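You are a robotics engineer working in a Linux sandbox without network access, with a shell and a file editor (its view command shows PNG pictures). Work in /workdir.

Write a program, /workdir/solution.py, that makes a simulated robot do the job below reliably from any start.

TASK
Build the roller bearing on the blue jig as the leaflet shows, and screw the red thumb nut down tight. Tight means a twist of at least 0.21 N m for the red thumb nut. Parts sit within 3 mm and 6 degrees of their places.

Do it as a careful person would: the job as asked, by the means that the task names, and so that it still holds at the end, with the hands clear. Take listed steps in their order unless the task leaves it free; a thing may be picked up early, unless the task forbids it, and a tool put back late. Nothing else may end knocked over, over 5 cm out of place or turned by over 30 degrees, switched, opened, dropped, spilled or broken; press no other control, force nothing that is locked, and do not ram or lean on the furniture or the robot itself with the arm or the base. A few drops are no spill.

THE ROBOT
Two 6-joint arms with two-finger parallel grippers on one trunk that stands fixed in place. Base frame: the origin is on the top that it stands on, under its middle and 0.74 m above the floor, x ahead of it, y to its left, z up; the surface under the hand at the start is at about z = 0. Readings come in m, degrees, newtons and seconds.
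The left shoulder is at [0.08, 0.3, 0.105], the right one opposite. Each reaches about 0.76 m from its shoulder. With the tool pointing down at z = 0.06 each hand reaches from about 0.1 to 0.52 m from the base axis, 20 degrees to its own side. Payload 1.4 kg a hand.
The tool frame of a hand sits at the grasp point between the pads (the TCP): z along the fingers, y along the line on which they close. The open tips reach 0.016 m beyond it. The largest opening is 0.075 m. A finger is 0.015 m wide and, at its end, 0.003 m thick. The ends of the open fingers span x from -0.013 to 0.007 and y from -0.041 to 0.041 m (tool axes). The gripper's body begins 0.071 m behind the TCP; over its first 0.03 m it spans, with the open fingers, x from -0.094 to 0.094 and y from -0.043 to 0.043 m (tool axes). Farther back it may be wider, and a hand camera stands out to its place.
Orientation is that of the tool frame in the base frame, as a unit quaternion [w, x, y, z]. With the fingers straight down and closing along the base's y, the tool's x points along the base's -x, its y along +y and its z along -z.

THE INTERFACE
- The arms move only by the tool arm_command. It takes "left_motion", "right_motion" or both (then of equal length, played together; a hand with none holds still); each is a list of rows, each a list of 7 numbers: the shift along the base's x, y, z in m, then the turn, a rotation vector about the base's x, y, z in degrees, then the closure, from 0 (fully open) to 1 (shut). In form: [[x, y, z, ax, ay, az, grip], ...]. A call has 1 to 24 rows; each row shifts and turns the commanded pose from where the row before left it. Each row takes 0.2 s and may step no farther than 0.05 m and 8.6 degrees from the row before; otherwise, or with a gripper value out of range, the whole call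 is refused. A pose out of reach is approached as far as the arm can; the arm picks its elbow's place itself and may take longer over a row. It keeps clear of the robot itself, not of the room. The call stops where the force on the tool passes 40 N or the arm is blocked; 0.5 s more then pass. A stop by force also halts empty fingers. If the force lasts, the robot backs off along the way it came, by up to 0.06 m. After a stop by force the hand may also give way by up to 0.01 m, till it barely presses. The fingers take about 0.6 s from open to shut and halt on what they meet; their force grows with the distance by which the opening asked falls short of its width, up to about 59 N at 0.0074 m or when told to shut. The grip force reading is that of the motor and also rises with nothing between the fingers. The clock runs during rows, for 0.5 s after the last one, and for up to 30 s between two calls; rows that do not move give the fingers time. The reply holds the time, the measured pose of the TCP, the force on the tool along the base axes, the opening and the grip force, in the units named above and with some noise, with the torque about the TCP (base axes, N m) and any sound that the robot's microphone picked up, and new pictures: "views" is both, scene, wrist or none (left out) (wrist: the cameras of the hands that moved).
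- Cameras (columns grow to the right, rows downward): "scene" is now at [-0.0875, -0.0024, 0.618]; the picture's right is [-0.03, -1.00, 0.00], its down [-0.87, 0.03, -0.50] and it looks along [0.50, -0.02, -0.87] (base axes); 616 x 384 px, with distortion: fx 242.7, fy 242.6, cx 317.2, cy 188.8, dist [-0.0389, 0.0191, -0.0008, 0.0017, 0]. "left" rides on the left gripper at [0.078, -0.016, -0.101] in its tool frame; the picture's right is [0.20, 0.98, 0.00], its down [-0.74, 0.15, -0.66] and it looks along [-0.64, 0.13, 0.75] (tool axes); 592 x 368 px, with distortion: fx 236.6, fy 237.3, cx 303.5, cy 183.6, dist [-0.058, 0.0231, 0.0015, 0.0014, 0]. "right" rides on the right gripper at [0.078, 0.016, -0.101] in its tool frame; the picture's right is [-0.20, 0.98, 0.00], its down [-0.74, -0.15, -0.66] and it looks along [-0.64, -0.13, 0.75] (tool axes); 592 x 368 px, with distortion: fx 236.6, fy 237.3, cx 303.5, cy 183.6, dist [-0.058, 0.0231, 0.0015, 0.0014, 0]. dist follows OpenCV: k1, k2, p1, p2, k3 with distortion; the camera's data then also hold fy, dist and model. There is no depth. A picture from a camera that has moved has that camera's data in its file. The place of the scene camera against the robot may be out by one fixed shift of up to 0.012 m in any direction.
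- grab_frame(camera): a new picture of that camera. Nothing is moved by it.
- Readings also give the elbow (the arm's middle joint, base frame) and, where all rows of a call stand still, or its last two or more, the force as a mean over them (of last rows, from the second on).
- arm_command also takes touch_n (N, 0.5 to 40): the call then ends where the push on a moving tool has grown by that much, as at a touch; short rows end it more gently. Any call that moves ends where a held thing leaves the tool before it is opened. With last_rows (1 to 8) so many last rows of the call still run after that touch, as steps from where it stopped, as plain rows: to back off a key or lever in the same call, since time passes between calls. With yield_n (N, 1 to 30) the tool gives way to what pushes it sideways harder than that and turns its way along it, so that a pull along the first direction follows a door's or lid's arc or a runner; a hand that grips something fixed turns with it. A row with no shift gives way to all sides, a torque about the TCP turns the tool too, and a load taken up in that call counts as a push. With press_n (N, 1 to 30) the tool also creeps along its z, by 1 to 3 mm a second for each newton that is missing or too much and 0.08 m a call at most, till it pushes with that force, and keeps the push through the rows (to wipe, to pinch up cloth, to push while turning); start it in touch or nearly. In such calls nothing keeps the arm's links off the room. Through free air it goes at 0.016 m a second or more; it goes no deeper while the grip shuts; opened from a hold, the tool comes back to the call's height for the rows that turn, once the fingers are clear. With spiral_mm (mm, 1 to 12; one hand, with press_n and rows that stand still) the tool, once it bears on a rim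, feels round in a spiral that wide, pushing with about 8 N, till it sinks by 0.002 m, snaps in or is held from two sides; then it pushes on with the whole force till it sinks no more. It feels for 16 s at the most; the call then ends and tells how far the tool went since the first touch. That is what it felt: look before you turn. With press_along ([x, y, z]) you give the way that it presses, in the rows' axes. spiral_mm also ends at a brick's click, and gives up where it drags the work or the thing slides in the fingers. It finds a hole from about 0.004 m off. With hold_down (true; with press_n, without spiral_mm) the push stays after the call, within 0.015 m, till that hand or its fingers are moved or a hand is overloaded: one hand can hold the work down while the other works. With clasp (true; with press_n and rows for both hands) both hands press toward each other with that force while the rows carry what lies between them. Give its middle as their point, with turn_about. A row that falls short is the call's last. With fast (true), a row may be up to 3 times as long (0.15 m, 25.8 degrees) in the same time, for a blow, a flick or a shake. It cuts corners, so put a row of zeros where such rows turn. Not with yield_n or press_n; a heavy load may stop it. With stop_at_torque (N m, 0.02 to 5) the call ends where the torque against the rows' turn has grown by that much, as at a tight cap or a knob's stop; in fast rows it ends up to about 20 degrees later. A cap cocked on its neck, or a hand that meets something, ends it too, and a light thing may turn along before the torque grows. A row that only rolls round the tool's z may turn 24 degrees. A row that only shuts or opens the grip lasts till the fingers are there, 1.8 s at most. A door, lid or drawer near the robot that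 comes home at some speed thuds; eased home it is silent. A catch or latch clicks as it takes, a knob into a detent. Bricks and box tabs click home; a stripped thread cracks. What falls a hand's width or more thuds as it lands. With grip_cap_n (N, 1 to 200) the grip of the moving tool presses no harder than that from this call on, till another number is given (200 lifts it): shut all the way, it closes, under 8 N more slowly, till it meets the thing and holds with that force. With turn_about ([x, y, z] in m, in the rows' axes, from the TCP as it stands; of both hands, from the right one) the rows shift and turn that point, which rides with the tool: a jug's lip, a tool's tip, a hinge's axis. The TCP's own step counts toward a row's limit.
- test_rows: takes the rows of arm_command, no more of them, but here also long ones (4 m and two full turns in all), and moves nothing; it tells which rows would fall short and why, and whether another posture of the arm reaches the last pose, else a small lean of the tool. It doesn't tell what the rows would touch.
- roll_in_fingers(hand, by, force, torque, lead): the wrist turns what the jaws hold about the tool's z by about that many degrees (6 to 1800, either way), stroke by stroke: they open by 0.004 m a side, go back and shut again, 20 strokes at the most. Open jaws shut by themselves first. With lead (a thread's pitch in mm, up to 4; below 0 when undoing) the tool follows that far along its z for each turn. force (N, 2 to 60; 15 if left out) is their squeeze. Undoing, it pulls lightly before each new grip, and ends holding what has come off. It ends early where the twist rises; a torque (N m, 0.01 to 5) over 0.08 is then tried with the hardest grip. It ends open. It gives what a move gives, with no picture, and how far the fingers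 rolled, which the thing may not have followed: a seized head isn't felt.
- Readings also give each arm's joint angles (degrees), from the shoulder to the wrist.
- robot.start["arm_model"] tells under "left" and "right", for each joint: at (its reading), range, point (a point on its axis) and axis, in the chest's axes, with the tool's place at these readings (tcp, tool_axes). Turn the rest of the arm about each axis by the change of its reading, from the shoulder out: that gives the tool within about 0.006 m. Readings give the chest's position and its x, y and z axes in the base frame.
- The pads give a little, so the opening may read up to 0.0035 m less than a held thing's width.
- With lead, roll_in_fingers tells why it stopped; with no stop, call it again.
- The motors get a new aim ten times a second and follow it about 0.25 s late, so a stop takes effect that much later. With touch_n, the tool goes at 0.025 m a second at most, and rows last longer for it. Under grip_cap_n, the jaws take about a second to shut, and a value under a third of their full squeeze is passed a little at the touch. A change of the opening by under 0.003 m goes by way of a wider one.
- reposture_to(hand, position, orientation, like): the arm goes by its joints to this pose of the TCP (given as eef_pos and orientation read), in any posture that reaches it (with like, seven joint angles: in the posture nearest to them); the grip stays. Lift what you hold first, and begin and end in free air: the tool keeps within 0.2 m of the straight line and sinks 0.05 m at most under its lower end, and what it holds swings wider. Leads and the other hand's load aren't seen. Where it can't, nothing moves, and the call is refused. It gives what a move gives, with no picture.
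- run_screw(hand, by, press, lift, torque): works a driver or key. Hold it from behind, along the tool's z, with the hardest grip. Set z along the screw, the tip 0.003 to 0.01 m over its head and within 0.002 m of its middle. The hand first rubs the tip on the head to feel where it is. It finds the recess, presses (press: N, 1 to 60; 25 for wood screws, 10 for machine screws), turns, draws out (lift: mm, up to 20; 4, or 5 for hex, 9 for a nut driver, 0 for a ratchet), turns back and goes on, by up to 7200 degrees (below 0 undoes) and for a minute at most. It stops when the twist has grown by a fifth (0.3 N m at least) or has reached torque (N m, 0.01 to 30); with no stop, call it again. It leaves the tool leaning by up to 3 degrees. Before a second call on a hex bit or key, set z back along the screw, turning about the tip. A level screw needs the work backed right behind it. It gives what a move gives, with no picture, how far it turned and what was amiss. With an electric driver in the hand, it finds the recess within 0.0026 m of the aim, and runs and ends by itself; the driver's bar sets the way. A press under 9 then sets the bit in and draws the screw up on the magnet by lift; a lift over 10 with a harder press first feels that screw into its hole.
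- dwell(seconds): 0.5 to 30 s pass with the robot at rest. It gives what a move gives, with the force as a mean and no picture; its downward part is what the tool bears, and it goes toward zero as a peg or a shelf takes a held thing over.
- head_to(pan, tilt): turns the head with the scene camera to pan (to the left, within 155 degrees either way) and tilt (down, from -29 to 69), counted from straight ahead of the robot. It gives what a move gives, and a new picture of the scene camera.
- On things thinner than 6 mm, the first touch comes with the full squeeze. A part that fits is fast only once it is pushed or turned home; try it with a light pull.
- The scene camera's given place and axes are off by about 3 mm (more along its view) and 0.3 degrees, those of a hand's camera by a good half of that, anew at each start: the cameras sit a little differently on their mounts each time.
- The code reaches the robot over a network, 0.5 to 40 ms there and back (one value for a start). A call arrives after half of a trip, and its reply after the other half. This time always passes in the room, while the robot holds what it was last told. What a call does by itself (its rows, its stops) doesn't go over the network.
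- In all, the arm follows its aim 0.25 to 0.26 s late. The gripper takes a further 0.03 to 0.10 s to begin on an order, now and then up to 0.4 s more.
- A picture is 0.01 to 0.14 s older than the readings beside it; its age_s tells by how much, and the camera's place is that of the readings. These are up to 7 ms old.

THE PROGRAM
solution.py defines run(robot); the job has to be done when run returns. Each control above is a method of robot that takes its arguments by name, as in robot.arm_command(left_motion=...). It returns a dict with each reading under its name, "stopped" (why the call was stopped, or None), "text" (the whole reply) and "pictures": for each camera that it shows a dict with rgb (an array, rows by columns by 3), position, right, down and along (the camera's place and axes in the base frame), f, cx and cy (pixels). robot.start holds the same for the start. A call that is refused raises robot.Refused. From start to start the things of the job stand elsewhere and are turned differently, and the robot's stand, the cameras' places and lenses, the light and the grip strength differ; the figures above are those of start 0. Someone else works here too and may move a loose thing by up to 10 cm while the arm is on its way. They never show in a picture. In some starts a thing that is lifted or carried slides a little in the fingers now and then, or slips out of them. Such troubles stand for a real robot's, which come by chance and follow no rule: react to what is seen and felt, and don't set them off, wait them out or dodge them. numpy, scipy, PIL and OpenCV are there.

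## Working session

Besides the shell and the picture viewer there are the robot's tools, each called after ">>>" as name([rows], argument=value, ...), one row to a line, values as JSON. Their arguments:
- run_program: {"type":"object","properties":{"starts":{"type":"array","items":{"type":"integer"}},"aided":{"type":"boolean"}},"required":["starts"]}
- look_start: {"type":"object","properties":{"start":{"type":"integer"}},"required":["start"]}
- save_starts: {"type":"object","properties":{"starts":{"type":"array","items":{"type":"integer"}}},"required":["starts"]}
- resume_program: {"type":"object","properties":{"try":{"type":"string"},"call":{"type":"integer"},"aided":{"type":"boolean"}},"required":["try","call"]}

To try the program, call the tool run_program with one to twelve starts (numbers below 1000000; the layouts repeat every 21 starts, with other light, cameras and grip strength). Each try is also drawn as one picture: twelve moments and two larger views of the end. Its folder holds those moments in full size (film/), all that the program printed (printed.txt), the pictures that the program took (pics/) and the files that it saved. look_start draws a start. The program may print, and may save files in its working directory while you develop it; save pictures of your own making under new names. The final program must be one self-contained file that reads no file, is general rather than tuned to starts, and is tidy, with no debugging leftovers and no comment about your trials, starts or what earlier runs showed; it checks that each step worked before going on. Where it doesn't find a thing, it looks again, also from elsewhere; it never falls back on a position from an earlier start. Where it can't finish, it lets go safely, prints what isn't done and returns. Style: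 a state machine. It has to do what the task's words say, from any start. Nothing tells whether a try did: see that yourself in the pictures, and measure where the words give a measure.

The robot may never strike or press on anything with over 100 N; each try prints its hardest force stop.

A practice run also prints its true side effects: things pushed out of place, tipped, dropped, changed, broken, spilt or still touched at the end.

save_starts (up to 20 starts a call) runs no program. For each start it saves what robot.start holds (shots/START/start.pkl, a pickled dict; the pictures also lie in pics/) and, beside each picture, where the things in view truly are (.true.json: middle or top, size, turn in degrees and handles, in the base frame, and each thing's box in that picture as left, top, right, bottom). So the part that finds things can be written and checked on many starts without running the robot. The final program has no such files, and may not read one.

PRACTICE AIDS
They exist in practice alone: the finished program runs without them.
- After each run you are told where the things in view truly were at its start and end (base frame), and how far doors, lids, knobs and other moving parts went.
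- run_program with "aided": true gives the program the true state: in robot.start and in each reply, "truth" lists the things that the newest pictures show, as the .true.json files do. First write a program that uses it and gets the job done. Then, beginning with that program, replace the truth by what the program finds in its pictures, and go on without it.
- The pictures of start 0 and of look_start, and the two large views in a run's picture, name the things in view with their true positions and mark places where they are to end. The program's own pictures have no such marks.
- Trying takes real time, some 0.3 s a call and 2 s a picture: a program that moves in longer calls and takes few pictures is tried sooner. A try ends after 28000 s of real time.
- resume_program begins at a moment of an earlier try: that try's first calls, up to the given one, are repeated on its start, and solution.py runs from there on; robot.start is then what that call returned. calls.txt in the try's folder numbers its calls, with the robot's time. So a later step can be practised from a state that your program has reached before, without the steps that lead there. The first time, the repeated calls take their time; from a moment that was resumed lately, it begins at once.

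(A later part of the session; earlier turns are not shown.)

View /workdir/runs/038_start8/film.png

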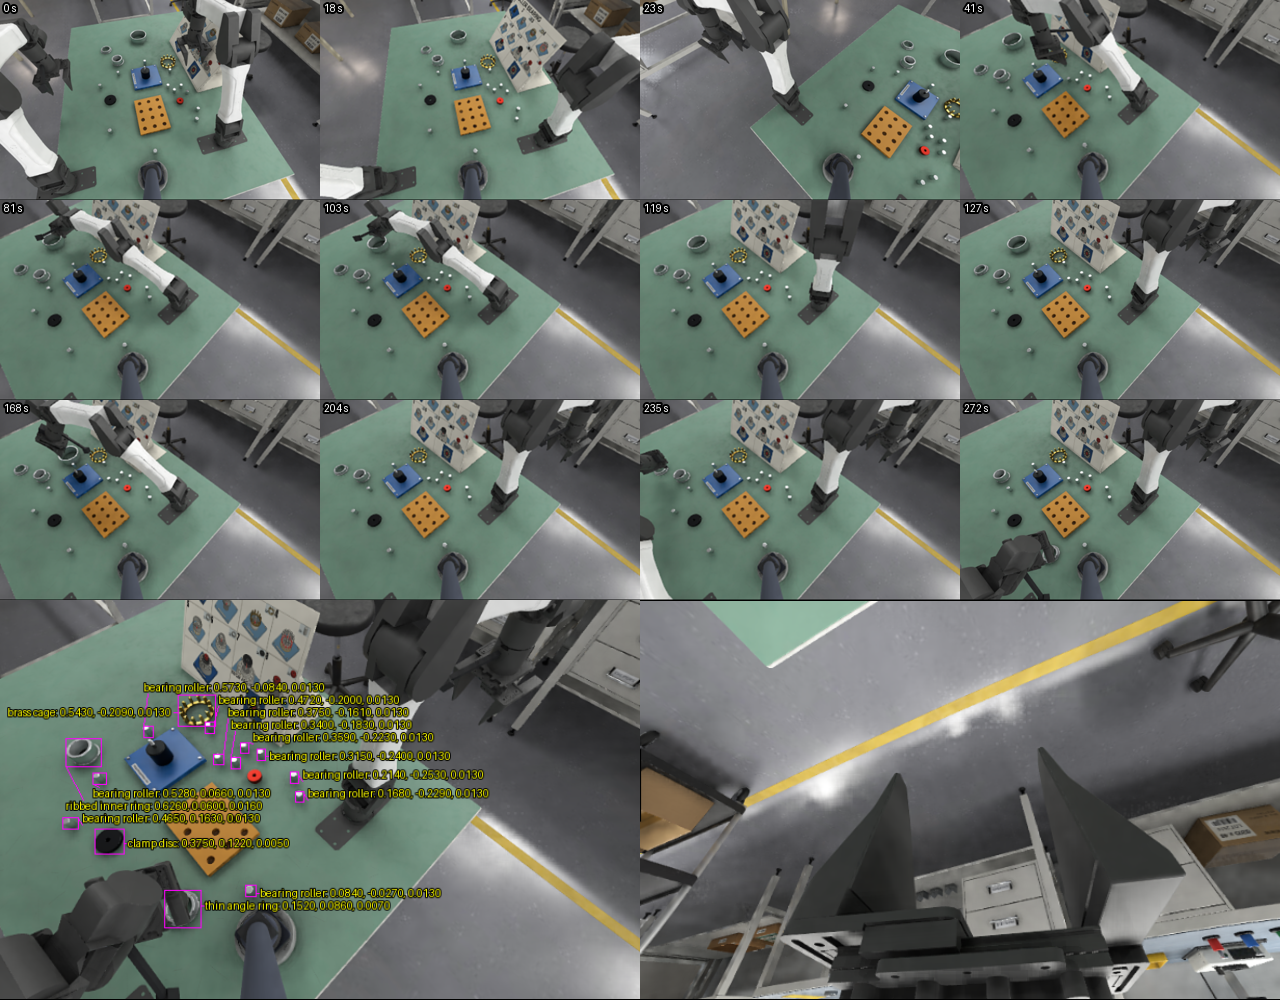

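```bash
cd /workdir && wc -l src/*.py && cat runs/038_start113/trace.txt | cut -c1-260 | tail -80
```

```text
   202 src/a_kin.py
    76 src/b_view.py
   170 src/c_fit.py
   233 src/d_shapes.py
   107 src/e_survey.py
    43 src/f_body.py
   132 src/g_space.py
   161 src/h_arm.py
   144 src/i_calib.py
   130 src/j_parts.py
   160 src/k_hand.py
   178 src/l_bench.py
   308 src/m_plan.py
   488 src/n_job.py
  2532 total
[ 69  289.6]       miss [-0.22  0.38  1.13 -1.2  -0.72 -0.12] mm [-2.57 -2.91 -7.24]
[ 70  293.1]     arm_command left 14 p [124.5 -53.9  90.9] w 75.1 F [1.0, 0.7, -0.3] T 0.01 5.1s
[ 70  293.1]       miss [ 0.89  1.   -0.1  -0.7  -0.85  0.47] mm [ 3.7  -2.29 -5.81]
[ 71  295.6]     arm_command left 9 p [141.6  10.6  92.9] w 75.1 F [0.0, -0.8, 0.0] T 0.02 3.6s
[ 71  295.6]       miss [ 0.69  1.64 -0.14 -0.58 -0.92  0.58] mm [ 2.44 -1.76 -5.54]
[ 72  300.3]     arm_command left 20 p [471.   39.6 110.8] w 75.1 F [-0.9, 0.2, -0.4] T 0.01 5.6s
[ 72  300.3]       miss [-0.55  1.36 -0.72 -0.04  0.79 -0.77] mm [ 0.6  -3.83 -5.74]
[ 73  302.8]     arm_command left 9 p [287.4  52.3 110.8] w 75.1 F [1.2, -1.0, 0.4] T 0.0 3.5s
[ 73  302.8]       miss [-0.3   1.87 -0.44 -0.51  0.81 -0.68] mm [ 2.19 -2.8  -5.66]
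[ 74  305.2]     arm_command left 9 p [355.1  33.2  87.6] w 75.1 F [-1.5, 1.9, 0.0] T 0.0 4.7s
[ 74  305.2]       miss [-0.26  1.09 -0.29 -0.24  0.94 -0.68] mm [ 1.9  -0.26 -5.77]
[ 74  305.2]       fit sight tray_shape sup 0.75 n 131 d [3.84 0.46 0.11] [ 0.15 -0.47 -0.11]
[ 74  305.2]       fit sight jig_shape sup 0.99 n 125 d [3.91 0.1  1.81] [ 0.5  -0.67 -0.09]
[ 74  305.2]       fit sight tray_shape sup 1.00 n 231 d [-1.51  0.48  2.5 ] [-0.27  0.4  -0.09]
[ 74  305.2]       fit sight jig_shape sup 0.97 n 69 d [-3.58  0.04  0.68] [-0.08  1.03  0.47]
[ 74  305.2]       fit sight tray_shape sup 1.00 n 259 d [-1.52 -1.52 -2.91] [ 0.04  0.09 -0.21]
[ 74  305.2]       fit sight jig_shape sup 1.00 n 59 d [ 3.4  -6.61 -8.49] [-0.83  2.06 -2.44]
[ 74  305.2]       fit sight tray_shape sup 1.00 n 6 d [ 1.37 -0.01 -0.83] [-0.48  0.04 -0.8 ]
[ 74  305.2]       fit sight jig_shape sup 0.99 n 115 d [ 0.46 -0.52 -0.29] [-0.1  -0.17 -0.04]
[ 74  305.2]       fit sight tray_shape sup 0.98 n 240 d [ 0.51  0.6  -0.36] [-0.2  -0.32  0.23]
[ 74  305.2]       fit sight jig_shape sup 0.90 n 85 d [0.83 1.58 0.94] [ 0.08 -0.31  0.11]
[ 74  305.2]       fit sight tray_shape sup 1.00 n 223 d [-0.49  0.26  0.68] [ 0.17  0.09 -0.13]
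[ 74  305.2]       fit sight jig_shape sup 0.96 n 70 d [-1.29 -0.99 -0.82] [-0.09  0.06 -0.15]
[ 75  312.0]     arm_command left 13 p [719.3 120.3  63.3] w 0.1 F [-2.1, -0.1, 0.6] T -0.02 7.1s
[ 75  312.0] PRINT Setback: the left arm stopped: left hand out of reach, approached as far as the arm can
[ 75  312.0] == recover 15
[ 76  312.9]     reposture_to left 0 p [682.8  88.4  45. ] w 0.1 F [5.9, -3.2, -0.2] T 0.12 1.0s
[ 77  316.9]     arm_command left 12 p [717.6 122.8  96.8] w 5.8 F [4.5, -2.3, 0.2] T 0.01 4.6s
[ 77  316.9]       miss [ 0.05  0.88  0.4   0.34 -0.1  -0.03] mm [ -1.56   0.85 -14.2 ]
[ 77  316.9]       look bias [ 0. -0.  0.] [-0. -0.  0.]
[ 77  316.9] == choose 15
[ 77  316.9]    built [('inn', array([0., 0.]), 0.0), ('cag', array([0., 0.]), 0.0)] jig [469.8  -68.87   0.  ] 0.1
[ 77  316.9]    move None cpu 0.8
[ 77  316.9] == draw_near 15
[ 78  320.8]     arm_command left 5 p [731.  132.4  76.5] w 0.0 F [-3.5, 1.3, 0.3] T -0.02 4.6s
[ 78  320.8]       miss [ 0.11  1.19 -2.17  1.28 -0.01  0.25] mm [ 1.06  1.05 -1.63]
[ 78  320.8]       look bias [0. 0. 0.] [ 0.  0. -0.]
[ 79  327.1]     arm_command left 24 p [670.6 143.5  24.8] w 0.0 F [1.6, 0.0, 0.9] T -0.03 7.5s
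[ 80  330.0]     arm_command left 12 p [615.4 159.6  25.2] w 0.0 F [2.0, -0.9, 1.7] T -0.01 5.2s
[ 80  330.0]       miss [ 0.13 -0.63 -0.6  -2.35 -0.05  0.13] mm [12.35 -3.08 13.01]
[ 81  332.7]     arm_command left 11 p [615.2 161.6 111.8] w 0.0 F [-0.5, 0.6, -1.3] T 0.01 4.3s
[ 81  332.7]       miss [ 0.   -0.03 -0.02 -0.26  0.12 -0.04] mm [1.04 0.02 0.91]
[ 81  332.7]       fit sight tray_shape sup 1.00 n 8 d [ 1.09 -1.54  1.18] [0.06 0.23 0.56]
[ 81  332.7]       fit sight jig_shape sup 1.00 n 35 d [-0.62 -0.62  0.94] [-0.02  0.36 -0.36]
[ 81  332.7]       look bias [ 0.06  0.28 -0.14] [0.03 0.01 0.03]
[ 81  332.7] == choose 15
[ 81  332.7]    built [('inn', array([0., 0.]), 0.0), ('cag', array([0., 0.]), 0.0)] jig [469.84 -69.07   0.  ] 0.1
[ 81  332.7]    move ('left', 'angle ring', array([636.51, 155.39,   0.  ]), 'pitch 40', 'cost 1.43', 'q', array([-14.31,  48.78, -36.28,  38.83,   0.34,   0.92]), 'direct', False) cpu 0.5
[ 81  332.7] == approach 15
[ 82  337.4]     arm_command left 15 p [627.3 157.1  62.1] w 74.6 F [2.2, 0.1, 1.1] T 0.01 5.0s
[ 82  337.4]       miss [-0.18  0.6   0.22  0.11  0.18  0.26] mm [-1.89 -0.68 -7.53]
[ 82  337.4]       look bias [-0.  0.  0.] [ 0. -0.  0.]
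[ 82  337.4] == grasp 15
[ 83  340.3]     arm_command left 10 p [630.6 157.9  24.6] w 74.6 F [0.1, 0.0, -0.3] T 0.0 2.5s
[ 83  340.3]       miss [ 0.01  0.23 -0.61  0.85 -0.04  0.01] mm [-0.73  0.23 -0.13]
[ 83  340.3]       swung [ 0.07 -0.23 -0.17] part-goal [-0.62  0.69  0.23] q [-14.09  48.98 -25.89  27.12   0.1    1.  ]
[ 83  340.3]       trim miss [-0.07  0.23  0.17]
[ 84  341.8]     arm_command left 1 p [630.6 157.9  24.6] w 54.6 F [0.7, -1.6, 1.6] T -0.03 3.3s
[ 84  341.8]       look bias [0. 0. 0.] [-0. -0.  0.]
[ 84  341.8]       fit measure_held filled_cage sup 0.66 n 73 d [ 1.6  -1.38 -1.29] [-0.07  0.19 -0.  ]
[ 84  341.8]       fit measure_held filled_cage sup 0.76 n 84 d [-0.53  1.96 -0.38] [-0.02  0.25  0.  ]
[ 84  341.8]       fit measure_held filled_cage sup 0.75 n 80 d [ 2.83 -0.51 -3.49] [-0.03  0.65  0.  ]
[ 84  341.8]       fit measure_held filled_cage sup 0.68 n 75 d [-0.44 -3.45  1.85] [-0.08 -0.04 -0.  ]
[ 84  341.8]       fit measure_held filled_cage sup 0.33 n 39 d [2.86 2.8  1.14] [0.02 0.04 0.  ]
[ 84  341.8]       fit measure_held filled_cage sup 0.31 n 39 d [-0.47  2.7  -0.79] [0.09 0.03 0.  ]
[ 84  341.8]       held True [10.05  1.78 22.79] [-36.69   0.03 -44.01] vs plan [0.56 1.79 0.37]
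[ 84  341.8] == set_down 15
[ 85  347.7]     arm_command left 24 p [145.4  92.8  77.4] w 54.6 F [1.1, -0.2, -1.0] T -0.03 10.2s
[ 85  347.7]       miss [ 0.24  0.11 -0.08  0.09 -0.42  0.06] mm [-0.25  0.11 -0.45]
[ 85  347.7]       fit sight tray_shape sup 1.00 n 157 d [-1.54  0.15  1.04] [-0.21  0.02 -0.51]
[ 85  347.7]       fit sight jig_shape sup 0.86 n 108 d [ 0.9  -3.11  0.36] [ 0.01 -0.33 -0.36]
[ 85  347.7]       look bias [ 0.21  0.13 -0.01] [-0.05  0.03  0.14]
[ 86  350.1]     arm_command left 8 p [145.1  86.4  26.9] w 54.6 F [-1.1, 0.1, 2.8] T -0.01 3.6s
[ 86  350.1]       miss [-0.28 -0.52 -0.43  0.54  0.14 -0.22] mm [-0.59 -1.48  3.55]
[ 87  352.7]     arm_command left 7 p [146.2  85.6  77.5] w 67.2 F [1.0, -0.2, -0.6] T 0.02 2.6s
[ 87  352.7]       miss [-0.08  0.38  0.64 -1.28  0.05 -0.09] mm [ 0.05 -1.99 -3.19]
[ 87  352.7] == choose 16
[ 87  352.7]    built [('inn', array([0., 0.]), 0.0), ('cag', array([0., 0.]), 0.0)] jig [469.9 -69.1   0. ] 0.1
[ 87  352.7] hook stop
[ 87  352.7] end
```

```bash
cd /workdir && cat src/m_plan.py src/l_bench.py
```

```text
# --------------------------------------------------------------------------
# Choosing hands, grips and places
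# --------------------------------------------------------------------------

CARRY_LEVEL = CLUTTER_TOP + 0.015
OVER_STUD = STUD[3] + 0.012
YAWS = np.arange(0, 360, 15) * DEG
PITCHES = np.array([0, 5, -5, 10, -10, 15, -15, 22, -22, 30, -30, 40, 50]) * DEG
PITCH_COST, DETOUR_COST, MISHAP_COST = 1 / (8 * DEG), 2.0, 2.5
LET_GO = 6 * MM
STRETCHED = -33 * DEG
STROKE_STEP = 8 * DEG
ALIKE = np.repeat([0.02, 20 * DEG], 3)
HOOK = np.array([-5, 4.7, 2.5]) * MM   # where the back of a shut finger bears on a ring that it draws


def park_posture(name):
    swing = SIDE[name] * 100 * DEG
    return inverse(name, Pose(arm_base(name) * [1, 1, 0] + heading(swing) * 0.28 + UP * 0.15, tool_axes(swing, 10 * DEG)))


@dataclass(eq=False)
class Stand:
    """Where a hand takes or leaves a part: the part's pose, and the posture high above."""

    pose: Pose
    above: np.ndarray
    cost: float


@dataclass(eq=False)
class Move:
    """A part's way: direct to the jig, or else to a better place on the bench."""

    hand: Hand
    part: Part
    grip: Pose
    pick: Stand
    cost: float
    direct: bool = True


def cheapest(options):
    return min(filter(None, options), key=lambda option: option.cost, default=None)


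def best_stand(hand, space, poses, grip, opening, rise, least, dislike=lambda pose: 0.0):
    """Of the poses of a part held by grip, the one that the hand serves best; None if none."""
    options, points = [], hand_points(hand.name, opening)
    for pose in poses:
        q = hand.posture(pose @ grip, exact=False)
        if q is not None:
            cramped, stretched = max(0.0, 1 - joint_room(q) / (6 * DEG)), max(0.0, STRETCHED - q[2]) / (8 * DEG)
            options.append((0.1 * q[5] ** 2 + 0.3 * cramped + stretched + dislike(pose), pose, q))
    best = None
    for cost, pose, q in sorted(options, key=lambda option: option[0]):
        if best and cost > best.cost:
            break
        tool = pose @ grip
        gap = space.gap(tool.to_world(points) + UP * np.array([0, 0.012, 0.03])[:, None, None]).min()
        cost += 2 * max(0.0, 1 - gap / (2.5 * least))
        if gap > least and (best is None or cost < best.cost):
            above = hand.raised(tool, rise, exact=False)
            room = 0.0 if above is None else space.room(hand.eye, [q, (q + above) / 2, above], points, among_parts=True)
            if room > 3 * MM:
                best = cheapest([best, Stand(pose, above, cost + np.interp(room / MM, (3, 11, 25), (10, 2, 0)))])
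    return best


def yaws_of(kind, yaw):
    return yaw + np.arange(0, 2 * np.pi - 0.01, kind.turn) if kind.turn else YAWS


def grips_of(kind, edgewise=False):
    """(cost, grip) of the ways to hold a part; if edgewise, also by the edges of the pads.

    A fallen roller is taken aslant, to be stood up; if it is hemmed in, it is
    first taken from above, by its side or by its ends, to a free place.
    """
    if kind is FALLEN:
        return ([(cost, grip_pose(kind.pinch, pitch * DEG)) for cost, pitch in ((0, -35), (0, 40), (2, -29), (2, 33))]
                + [(12 + abs(pitch) * PITCH_COST + ahead, Pose(R=rot_z(turn)) @ grip_pose(kind.pinch + [ahead * MM, 0, 0], pitch))
                   for pitch in PITCHES[:9] for turn in (0, np.pi / 2) for ahead in (0, 4)])
    return [(abs(pitch) * PITCH_COST + abs(ahead), grip_pose(kind.pinch * [1, side, 1] + [ahead * MM, 0, 0], pitch))
            for ahead in ((0, 4, -4) if edgewise else (0,)) for pitch in PITCHES for side in ((1, -1) if kind.pinch[1] else (1,))]


def resting_poses(kind, grip, place):
    """The poses in which a part may be left at a place; a fallen roller held aslant then all but stands."""
    leans = [Pose()]
    if kind is FALLEN and abs(grip.R[0, 2]) > np.sin(25.5 * DEG):
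        turns = np.sign(grip.R[0, 2]) * np.array([80, 73]) * DEG
        leans = [Pose(UP * (ROLLER.height / 2 * abs(np.sin(a)) + ROLLER.radius * np.cos(a)), rot_y(a)) @ Pose(-UP * ROLLER.radius)
                 for a in turns]
    return [Pose(place, rot_z(yaw)) @ lean for lean in leans for yaw in YAWS]


def hook_pose(hand, rim, back, side):
    """The steepest pose of the shut fingers that reach over a ring's rim to draw it back; None if it is too far."""
    for pitch in np.arange(20, 66, 2) * DEG:
        R = tool_axes(np.arctan2(-back[1], -back[0]), pitch) @ rot_z(side * np.pi / 2)
        tool = Pose(rim - R @ (HOOK * [1, -np.sign(R[2, 1]), 1]), R)
        postures = [hand.posture(tool.shifted(UP * height), exact=False) for height in (0.0, 0.015)]
        if all(q is not None and q[2] > 1.9 * STRETCHED for q in postures):
            return tool
    return None


def viewing_posture(hand, place, yaw, lean, tilt, distance):
    """The posture in which a hand's camera looks at a place; the angles, in degrees, count from the way out to it."""
    out = unit((place - arm_base(hand.name)) * [1, 1, 0])
    R = rot_vec((np.cross(out, UP) * lean + out * tilt) * DEG) @ tool_axes(np.arctan2(out[1], out[0]) + yaw * DEG)
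    q = hand.posture(Pose(place - R @ hand.eye.mount.to_world(UP * distance), R), exact=False)
    return q if joint_room(q) > 3 * DEG else None


class Planner:
    """Works out how the parts get from the bench to the jig."""

    def __init__(self, bench, hands):
        self.bench, self.hands, self.mishaps = bench, hands, []

    @property
    def builder(self):
        return min(self.hands, key=lambda hand: flat_distance(arm_base(hand.name), self.bench.jig.p))

    def other(self, hand):
        return next(other for other in self.hands if other is not hand)

    def space(self, hand, fine=False, without=None):
        """The obstacles for a hand; it works among the parts only while the other is parked."""
        space, other = self.bench.space(fine, without), self.other(hand)
        space.add_arm(other.eye, park_posture(other.name) if fine else other.arm.q)
        return space

    def taking(self, hand, part, pose, grip, near=None):
        """The stand for taking a part that is at pose, turned about like near if that is given; unlike those that failed."""
        def failures(pose):
            return MISHAP_COST * sum(move.hand is hand and (np.abs((move.pick.pose @ move.grip).twist_to(pose @ grip)) < ALIKE).all()
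                                     for move in self.mishaps)

        yaws = yaws_of(part.kind, pose.yaw)
        yaws = yaws if near is None else [min(yaws, key=lambda yaw: abs(wrap(yaw - near.yaw)))]
        return best_stand(hand, self.space(hand, True, part), [Pose(pose.p, rot_z(yaw)) for yaw in yaws], grip,
                          part.kind.widths[0], CARRY_LEVEL, 1.5 * MM if near or pose.p[2] else 3 * MM, failures)

    def stroke(self, hand, grip):
        """The longest run of yaws, clockwise, through which a hand can turn the nut with a grip."""
        space, points, jig = self.space(hand, True), hand_points(hand.name, NUT.widths[0]), self.bench.jig.p
        out, runs = jig - arm_base(hand.name), [[]]
        for yaw in np.arctan2(out[1], out[0]) + np.arange(16, -17, -1) * STROKE_STEP:
            postures = [hand.posture(Pose(jig + UP * level, rot_z(yaw)) @ grip, exact=False) for level in (NUT.seat, NUT.release)]
            if all(q is not None and q[2] > 1.5 * STRETCHED for q in postures) and space.room(hand.eye, postures[:1], points) > 8 * MM:
                runs[-1].append(yaw)
            else:
                runs.append([])
        return max(runs, key=len)

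    def entering(self, hand, kind, grip):
        """The stand for building a part in; its pose is the one at which the part enters."""
        jig, place = self.bench.jig, self.bench.entry(kind)
        out = unit((place - jig.p) * [1, 1, 0]) * (kind is ROLLER)
        yaws, cost = yaws_of(kind, jig.yaw), 0.0
        if kind is NUT:
            stroke = self.stroke(hand, grip)
            yaws, cost = stroke[:len(stroke) // 2], 30 / (len(stroke) + 1)
        return best_stand(hand, self.space(hand, True), [Pose(place, rot_z(yaw)) for yaw in yaws], grip,
                          kind.widths[2] + LET_GO, OVER_STUD - kind.entry, 1.5 * MM,
                          lambda pose: cost + 0.4 * (out @ out - pose.R[:, 0] @ out))

    def touching(self, hand, point):
        """The stand, with its grip, at which the shut fingertips touch a point on the jig."""
        space, poses = self.space(hand, True), [Pose(point, rot_z(yaw)) for yaw in YAWS]
        for pitch in PITCHES:
            grip = grip_pose(np.zeros(3), pitch)
            stand = best_stand(hand, space, poses, grip, 0.0, max(OVER_STUD - point[2], 0.015), 1.5 * MM)
            if stand:
                return stand, grip
        raise Setback(f"the {hand.name} fingertips cannot get at the work")

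    def entries(self, kind):
        """(cost, hand, grip) of the ways to build a part in, cheapest first."""
        found = []
        for hand in self.hands:
            for cost, grip in grips_of(kind):
                stand = self.entering(hand, kind, grip)
                found += [(cost + stand.cost, hand, grip)] if stand else []
        return sorted(found, key=lambda entry: entry[0])

    def direct(self, entries, parts, limit, pose=None):
        """The cheapest move, under limit, of one of the parts straight to the jig."""
        best = None
        for cost, hand, grip in entries:
            for part in parts:
                pick = cost < limit and self.taking(hand, part, pose or part.pose, grip)
                if pick and cost + pick.cost < limit:
                    best = Move(hand, part, grip, pick, cost + pick.cost)
                    limit = best.cost - 0.1
        return best

    def free_room(self, part, places):
        """How much room is left around a part that stands at each of the places."""
        space = self.bench.space(True, part, floor=-1.0)
        space.things += [column(arm_base(name), 0.12, 0.1) for name in SIDE] + [leaflet_wedge(self.bench.leaflet, 0.07)]
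        return space.gap(places * [1, 1, 0] + UP * 4 * MM) - part.kind.radius

    def leaving(self, hand, part, grip):
        """The stand at which a hand leaves a part on the bench, where the builder gets it with ease."""
        places = block(np.arange(0.12, 0.56, 0.015), np.arange(-0.6, 0.6, 0.015), [0.0])
        room = self.free_room(part, places)
        reach, own, way = (np.hypot(*(places - p)[:, :2].T) for p in (arm_base(self.builder.name), arm_base(hand.name), part.pose.p))
        costs = np.maximum(0, 1 - room / 0.04) * 2 + ((reach - 0.3) / 0.17) ** 4 + way
        order = [k for k in np.argsort(costs) if room[k] > 0.02 and 0.18 < reach[k] < 0.48 and own[k] < 0.7]
        space, failed = self.space(hand, True, part), []
        for k in order:
            if all(flat_distance(places[k], place) > 0.025 for place in failed):
                stand = best_stand(hand, space, resting_poses(part.kind, grip, places[k]), grip,
                                   part.kind.widths[2] + LET_GO, CARRY_LEVEL, 3 * MM)
                if stand:
                    return Stand(stand.pose, stand.above, stand.cost + costs[k] - way[k])
                failed.append(places[k])
        return None

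    def relay(self, part, hands):
        """The cheapest move of a part to a place from which it goes to the jig with ease."""
        best = None
        for hand in hands:
            for cost, grip in grips_of(part.kind, edgewise=True):
                pick = (best is None or cost / 4 < best.cost) and self.taking(hand, part, part.pose, grip)
                stand = pick and self.leaving(hand, part, grip)
                if stand:
                    best = cheapest([best, Move(hand, part, grip, pick, cost / 4 + pick.cost + stand.cost, False)])
        return best

    def drawing(self, hand, part):
        """The tool's poses by which a hand draws a far ring toward its shoulder, as far as the way is free."""
        space, points, kind = self.space(hand, True, part), hand_points(hand.name, 0.0), part.kind
        toward, runs = arm_base(hand.name) - part.pose.p, [[]]
        for turn, side in product((0, 15, -15, 30, -30) if kind.tube[0] > 0.02 else (), (1, -1)):
            back, tools = heading(np.arctan2(toward[1], toward[0]) + turn * DEG), []
            for place in part.pose.p + np.outer(np.arange(0, np.linalg.norm(toward) - 0.58, 0.015), back):
                tool = hook_pose(hand, place + back * kind.tube[0] + UP * kind.height, back, side)
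                if (tool is None or self.free_room(part, place) < 5 * MM
                        or space.room(hand.eye, [hand.posture(tool.shifted(UP * 0.01), exact=False)], points) < 0.01):
                    break
                tools.append(tool)
            runs.append(tools)
        return max(runs, key=len) if max(map(len, runs)) > 2 else None

    def next_move(self, busy, loose):
        """The next move of one of the loose parts; the hand that is busy brings over what it can before it makes way."""
        kind = self.bench.next_kind
        parts = [part for part in loose if part.kind is kind]
        entries = self.entries(kind)
        if not entries:
            return None
        limit = entries[0][0] + DETOUR_COST
        mine = self.direct([entry for entry in entries if entry[1] is busy], parts, limit)
        if mine:
            return mine
        stranded = [part for part in parts if not part.brought and not self.direct(entries, [part], limit)]
        if busy is not self.builder:
            for part in stranded:
                move = self.relay(part, [busy])
                if move and move.cost < (4 if len(stranded) == len(parts) else 2):
                    return move
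        stranded += [part for part in loose if part.kind is FALLEN and kind is ROLLER]
        return (self.direct(entries, parts, limit) or next(filter(None, (self.relay(part, self.hands) for part in stranded)), None)
                or self.direct(entries, parts, np.inf))

    def sighting_postures(self, hand, count):
        """Postures from which the hand's camera sees the marks, chosen to tell most about the arm."""
        space, points, options = self.space(hand), hand_points(hand.name, FULL_OPENING), []
        for mark in self.bench.marks:
            for *angles, distance in product((-90, -45, 0, 45, 90), (0, 25), (-12, 12), (0.2, 0.29)):
                q = viewing_posture(hand, mark.pose.p, *angles, distance)
                if q is not None and space.room(hand.eye, [q], points) > 0.025:
                    slope = hand.eye.slopes((q, np.zeros(6), NO_LOAD), mark.pose.p)[0] * Eye.DOUBT
                    options.append((q, slope / np.repeat([2 * MM * distance / 0.2, 0.5 * DEG], 3)[:, None]))
        known, chosen = np.eye(len(Eye.DOUBT)), []
        while options and len(chosen) < count:
            q, slope = options.pop(np.argmax([np.linalg.slogdet(known + s.T @ s)[1] for _, s in options]))
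            known += slope.T @ slope
            chosen.append(q)
        return sorted(chosen, key=lambda q: q[5])

    def outlooks(self, start):
        """(hand, posture, place) from which the hands' cameras look at the jig from all sides and over all of the bench.

        Those near start come first.
        """
        jig, space, options = self.bench.jig.p, self.bench.space(), []
        targets = [(jig, yaw) for yaw in (-90, 0, 90)] + [(start * [1, 1, 0], 0)]
        targets += [(place, (-40, 40)[k % 2]) for k, place in enumerate(block(np.arange(0.1, 0.8, 0.16), np.arange(-0.64, 0.7, 0.16), [0.0]))]
        for place, yaw in targets:
            hands = sorted(self.hands, key=lambda hand: flat_distance(arm_base(hand.name), place) - 0.1 * (hand is self.builder))
            ways = ((hand, viewing_posture(hand, place, yaw, lean, 0, distance))
                    for hand in hands for lean, distance in ((0, 0.26), (-15, 0.24), (15, 0.36)))
            options += islice(((hand, q, place) for hand, q in ways
                               if q is not None and space.room(hand.eye, [q], hand_points(hand.name, FULL_OPENING)) > 0.025), 1)
        order = [(self.builder, None, start)]
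        while options:
            hand, _, last = order[-1]
            costs = [flat_distance(place, start) + flat_distance(place, last) + 0.3 * (other is not hand) for other, _, place in options]
            order.append(options.pop(np.argmin(costs)))
        return order[1:]


# --------------------------------------------------------------------------
# What is known of the bench
# --------------------------------------------------------------------------

ROUGH_SIGHT = np.array([0.02] * 3 + [0.06] * 3)
FINE_SIGHT = np.array([3 * MM] * 3 + [1 * DEG] * 3)
NEARBY = 0.12
BEARING = (0.0, 46 * MM, PLATE_TOP, 46 * MM)
POCKET_ORDER = (0, 6, 3, 9, 1, 7, 4, 10, 2, 8, 5, 11)
STEPS = (INNER, CAGE) + (ROLLER,) * POCKETS + (OUTER, ANGLE, DISC, NUT)


class Bench:
    """The jig, the tray, the leaflet, the loose parts and those that are built in.

    The poses of the built parts are given in the jig's frame.
    """

    def __init__(self, jig, tray, leaflet, eyes):
        self.marks = [Mark(jig, jig_shape)] + ([Mark(tray, tray_shape)] if tray else [])
        self.leaflet, self.head = leaflet, HeadEye()
        self.calibration = Calibration(eyes + [self.head] + self.marks)
        self.loose, self.built, self.last_loss = [], [], jig.p

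    @property
    def jig(self):
        return self.marks[0].pose

    @property
    def next_kind(self):
        return STEPS[len(self.built)] if len(self.built) < len(STEPS) else None

    def seat(self, kind):
        """Where the next part of a kind belongs, in the jig's frame."""
        place = self.built[:2][-1].pose.p if kind in (CAGE, OUTER) else np.zeros(3)
        if kind is ROLLER:
            place = self.built[1].pose.to_world(heading(POCKET_ORDER[len(self.built) - 2] * POCKET_STEP) * (PITCH_RADIUS + 0.2 * MM))
        return np.array([place[0], place[1], kind.seat])

    def entry(self, kind):
        """Where the next part of a kind enters its place, in the base frame."""
        return self.jig.to_world(self.seat(kind) * [1, 1, 0] + UP * kind.entry)

    def pocket_rim(self, offsets):
        """How high above its entry a roller lands at these offsets from it: on the inner ring or on the prongs."""
        outward = offsets @ unit((self.entry(ROLLER) - self.jig.p) * [1, 1, 0])
        return PLATE_TOP - ROLLER.entry + np.where(outward < -1.1 * MM, INNER.height, CAGE_TOP)

    def standing(self):
        """Every part with its pose in the base frame."""
        return [(part, part.pose) for part in self.loose] + [(part, self.jig @ part.pose) for part in self.built]

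    def covers(self, without=None):
        return [(pose, part.kind.tube) for part, pose in self.standing() if part is not without]

    def ground(self, place):
        """The level on which a loose part would stand at a place; None where none can."""
        ahead, aside, _ = self.leaflet.to_local(place)
        on_robot = any((np.abs(place - arm_base(hand))[:2] < [0.045, 0.107]).all() for hand in SIDE)
        if (on_robot or np.linalg.norm(place) < TRUNK_FOOT or flat_distance(place, self.jig.p) < CAGE.radius + 4 * MM
                or (ahead > 0 and abs(aside) < LEAFLET_HALF * (1 + 4 * ahead))):
            return None
        inside = max((half - np.abs(mark.pose.to_local(place)[:2])).min() for mark, half in zip(self.marks, (PLATE_HALF, TRAY_HALF)))
        return PLATE_TOP if inside > 0 else 0.0 if inside < -4 * MM else None

    def space(self, fine=False, without=None, floor=-0.01):
        """The obstacles: all the parts (without the one to be taken) if fine, else a level above them."""
        jig = self.jig.p
        things = [leaflet_wedge(self.leaflet, 0.01)]
        if not fine:
            return Space(CLUTTER_TOP, things + [column(jig, OUTER.radius, OUTER.seat + OUTER.height),
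                                                column(jig, INNER.radius, DISC.seat + DISC.height), column(jig, NUT.radius, STUD[3])])
        things += [slab(mark.pose, half, PLATE_TOP) for mark, half in zip(self.marks, (PLATE_HALF, TRAY_HALF))]
        things += [column(jig, tube[1], tube[3]) for tube in (POST, STUD)]
        if without and self.built:
            things.append(column(jig, PITCH_RADIUS + ROLLER.radius, INNER.seat + INNER.height))
        return Space(floor, things + [part.obstacle() for part in self.loose if part is not without])

    def calibrate(self, eye, shots):
        """Find an arm's errors from (state, view) of the marks, and tell whether that worked.

        The zeros of the wrist may be far out, so they are searched for first.
        """
        def match(zeros):
            eye.first_zeros, total = np.r_[0, 0, 0, zeros, 0], 0.0
            for (state, view), edges in zip(shots, outlines):
                view.pose = eye.camera(state)
                total += match_scores(view, edges, np.zeros((1, 3)), 8)[0]
            return total

        outlines = [joined([mark.shape(mark.pose.to_local(view.pose.p)).moved(mark.pose) for mark in self.marks]) for _, view in shots]
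        match(max(product(np.arange(-12, 12.1, 1.5) * DEG, np.arange(-10, 10.1, 2) * DEG), key=match))
        for _ in range(2):
            missed = []
            for state, view in shots:
                view.pose = eye.camera(state)
                missed += [] if self.sight(eye, state, view, rough=True) else [(state, view)]
                self.calibration.refine()
            shots = missed
        return sum(sighting[0] is eye for sighting in self.calibration.sightings) >= 4

    def sight(self, eye, state, view, covers=(), rough=False):
        """Check a camera against the jig and the tray, set the view's pose right, and tell whether either was seen."""
        covers, seen = self.covers() + list(covers), None
        for mark in self.marks[::-1]:
            near = [cover for cover in covers if flat_distance(cover[0].p, mark.pose.p) < 0.2]
            fit = (fit_outline(view, mark.shape, mark.pose, ROUGH_SIGHT, 0.025, covers=near, reaches=(8, 5, 3, 2, 1.5, 1.5)) if rough
                   else fit_outline(view, mark.shape, mark.pose, FINE_SIGHT, covers=near, reaches=(4, 2, 1.5, 1.5)))
            if fit.support > 0.8 and fit.count > (50 if rough else 30):
                seen = self.calibration.add(eye, state, mark, view, fit)
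        view.pose = seen or eye.camera(state)
        return seen is not None

    def in_plain_sight(self, view, part):
        rim = circle_edge(part.kind.radius, part.kind.height, STEEL, 12).points + part.pose.p
        return view.shows(view.project(rim), 4).all() and not any(
            behind(pose.to_local(rim), pose.to_local(view.pose.p), tube).any() for pose, tube in self.covers(part))

    def refresh(self, view, middle, half=NEARBY):
        """Bring the loose parts around middle up to date with a view; returns the known ones in it."""
        seen = []
        for part in [part for part in self.loose if flat_distance(part.pose.p, middle) < half]:
            again = recognise(view, part)
            if again:
                part.kind, part.pose, part.merit = again.kind, again.pose, max(again.merit, part.merit)
                seen.append(part)
            elif self.in_plain_sight(view, part):
                self.forget(part)
                self.last_loss = part.pose.p
            elif part.kind in ROLLERS:
                part.merit = 0.0

        def ground(place):
            taken = any(flat_distance(place, part.pose.p) < part.kind.core + 6 * MM for part in self.loose if part.merit)
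            hidden = behind((place + UP * 0.02 - self.jig.p)[None], view.pose.p - self.jig.p, BEARING)[0]
            return None if taken or hidden else self.ground(place)

        kinds = self.wanted() + [FALLEN] * (ROLLER in self.wanted())
        self.add(find_parts(view, kinds, middle, (half, half), ground))
        self.add(find_parts(view, [kind for kind in kinds if kind.radius < 0.02], middle, (half, half), ground, PLATE_TOP))
        return seen

    def forget(self, part):
        self.loose = [other for other in self.loose if other is not part]

    def watch_built(self, view, covers):
        """Follow the small shifts on the jig of what the next part has to fit: the inner ring, then the cage."""
        if 0 < len(self.built) <= 2 + POCKETS:
            part = self.built[:2][-1]
            shape = partial(filled_cage_shape, POCKET_ORDER[:len(self.built) - 2]) if part.kind is CAGE else part.kind.shape
            covers = covers + [(self.jig, POST), (self.jig, STUD)] + [(self.jig @ self.built[0].pose, INNER.tube)] * (part.kind is CAGE)
            spread = np.array([1 * MM, 1 * MM, 0.1 * MM, 1e-3, 1e-3, 2 * DEG if part.kind.turn else 1e-4])
            fit = fit_outline(view, shape, self.jig @ part.pose, spread, covers=covers, reaches=(4, 2.5, 1.5, 1.5))
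            if fit.support > 0.5 and fit.count > 25:
                part.pose = upright(self.jig.inv() @ fit.pose, part.pose.p[2])

    def seated(self, view, kind):
        """The pose on the jig of the next part, if a view shows it in its place."""
        pose = self.jig @ Pose(self.seat(kind))
        spread = np.array([1 * MM, 1 * MM, 0.2 * MM, 1e-3, 1e-3, 3 * DEG if kind.turn else 1e-4])
        covers = [(self.jig, tube) for tube in (POST, STUD) if tube[3] > kind.seat + kind.height]
        fit = fit_outline(view, kind.close, pose, spread, covers=covers, reaches=(4, 2.5, 1.5, 1.5), slack=0.7 * MM)
        if fit.support > 0.7 and fit.count >= 12 and flat_distance(fit.pose.p, pose.p) < 1.8 * MM:
            return upright(self.jig.inv() @ fit.pose, kind.seat)
        return None

    def wanted(self):
        return [kind for kind in KINDS if kind in STEPS[len(self.built):]]

    def add(self, parts):
        """Take in newly seen parts; there is but one of each kind, except for the rollers."""
        for part in parts:
            rivals = [other for other in self.loose if other.kind is part.kind and part.kind not in ROLLERS]
            if all(part.merit > min(other.merit, 0.9) for other in rivals):
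                self.loose = [other for other in self.loose if other not in rivals] + [part]
        self.loose = distinct(self.loose)
```

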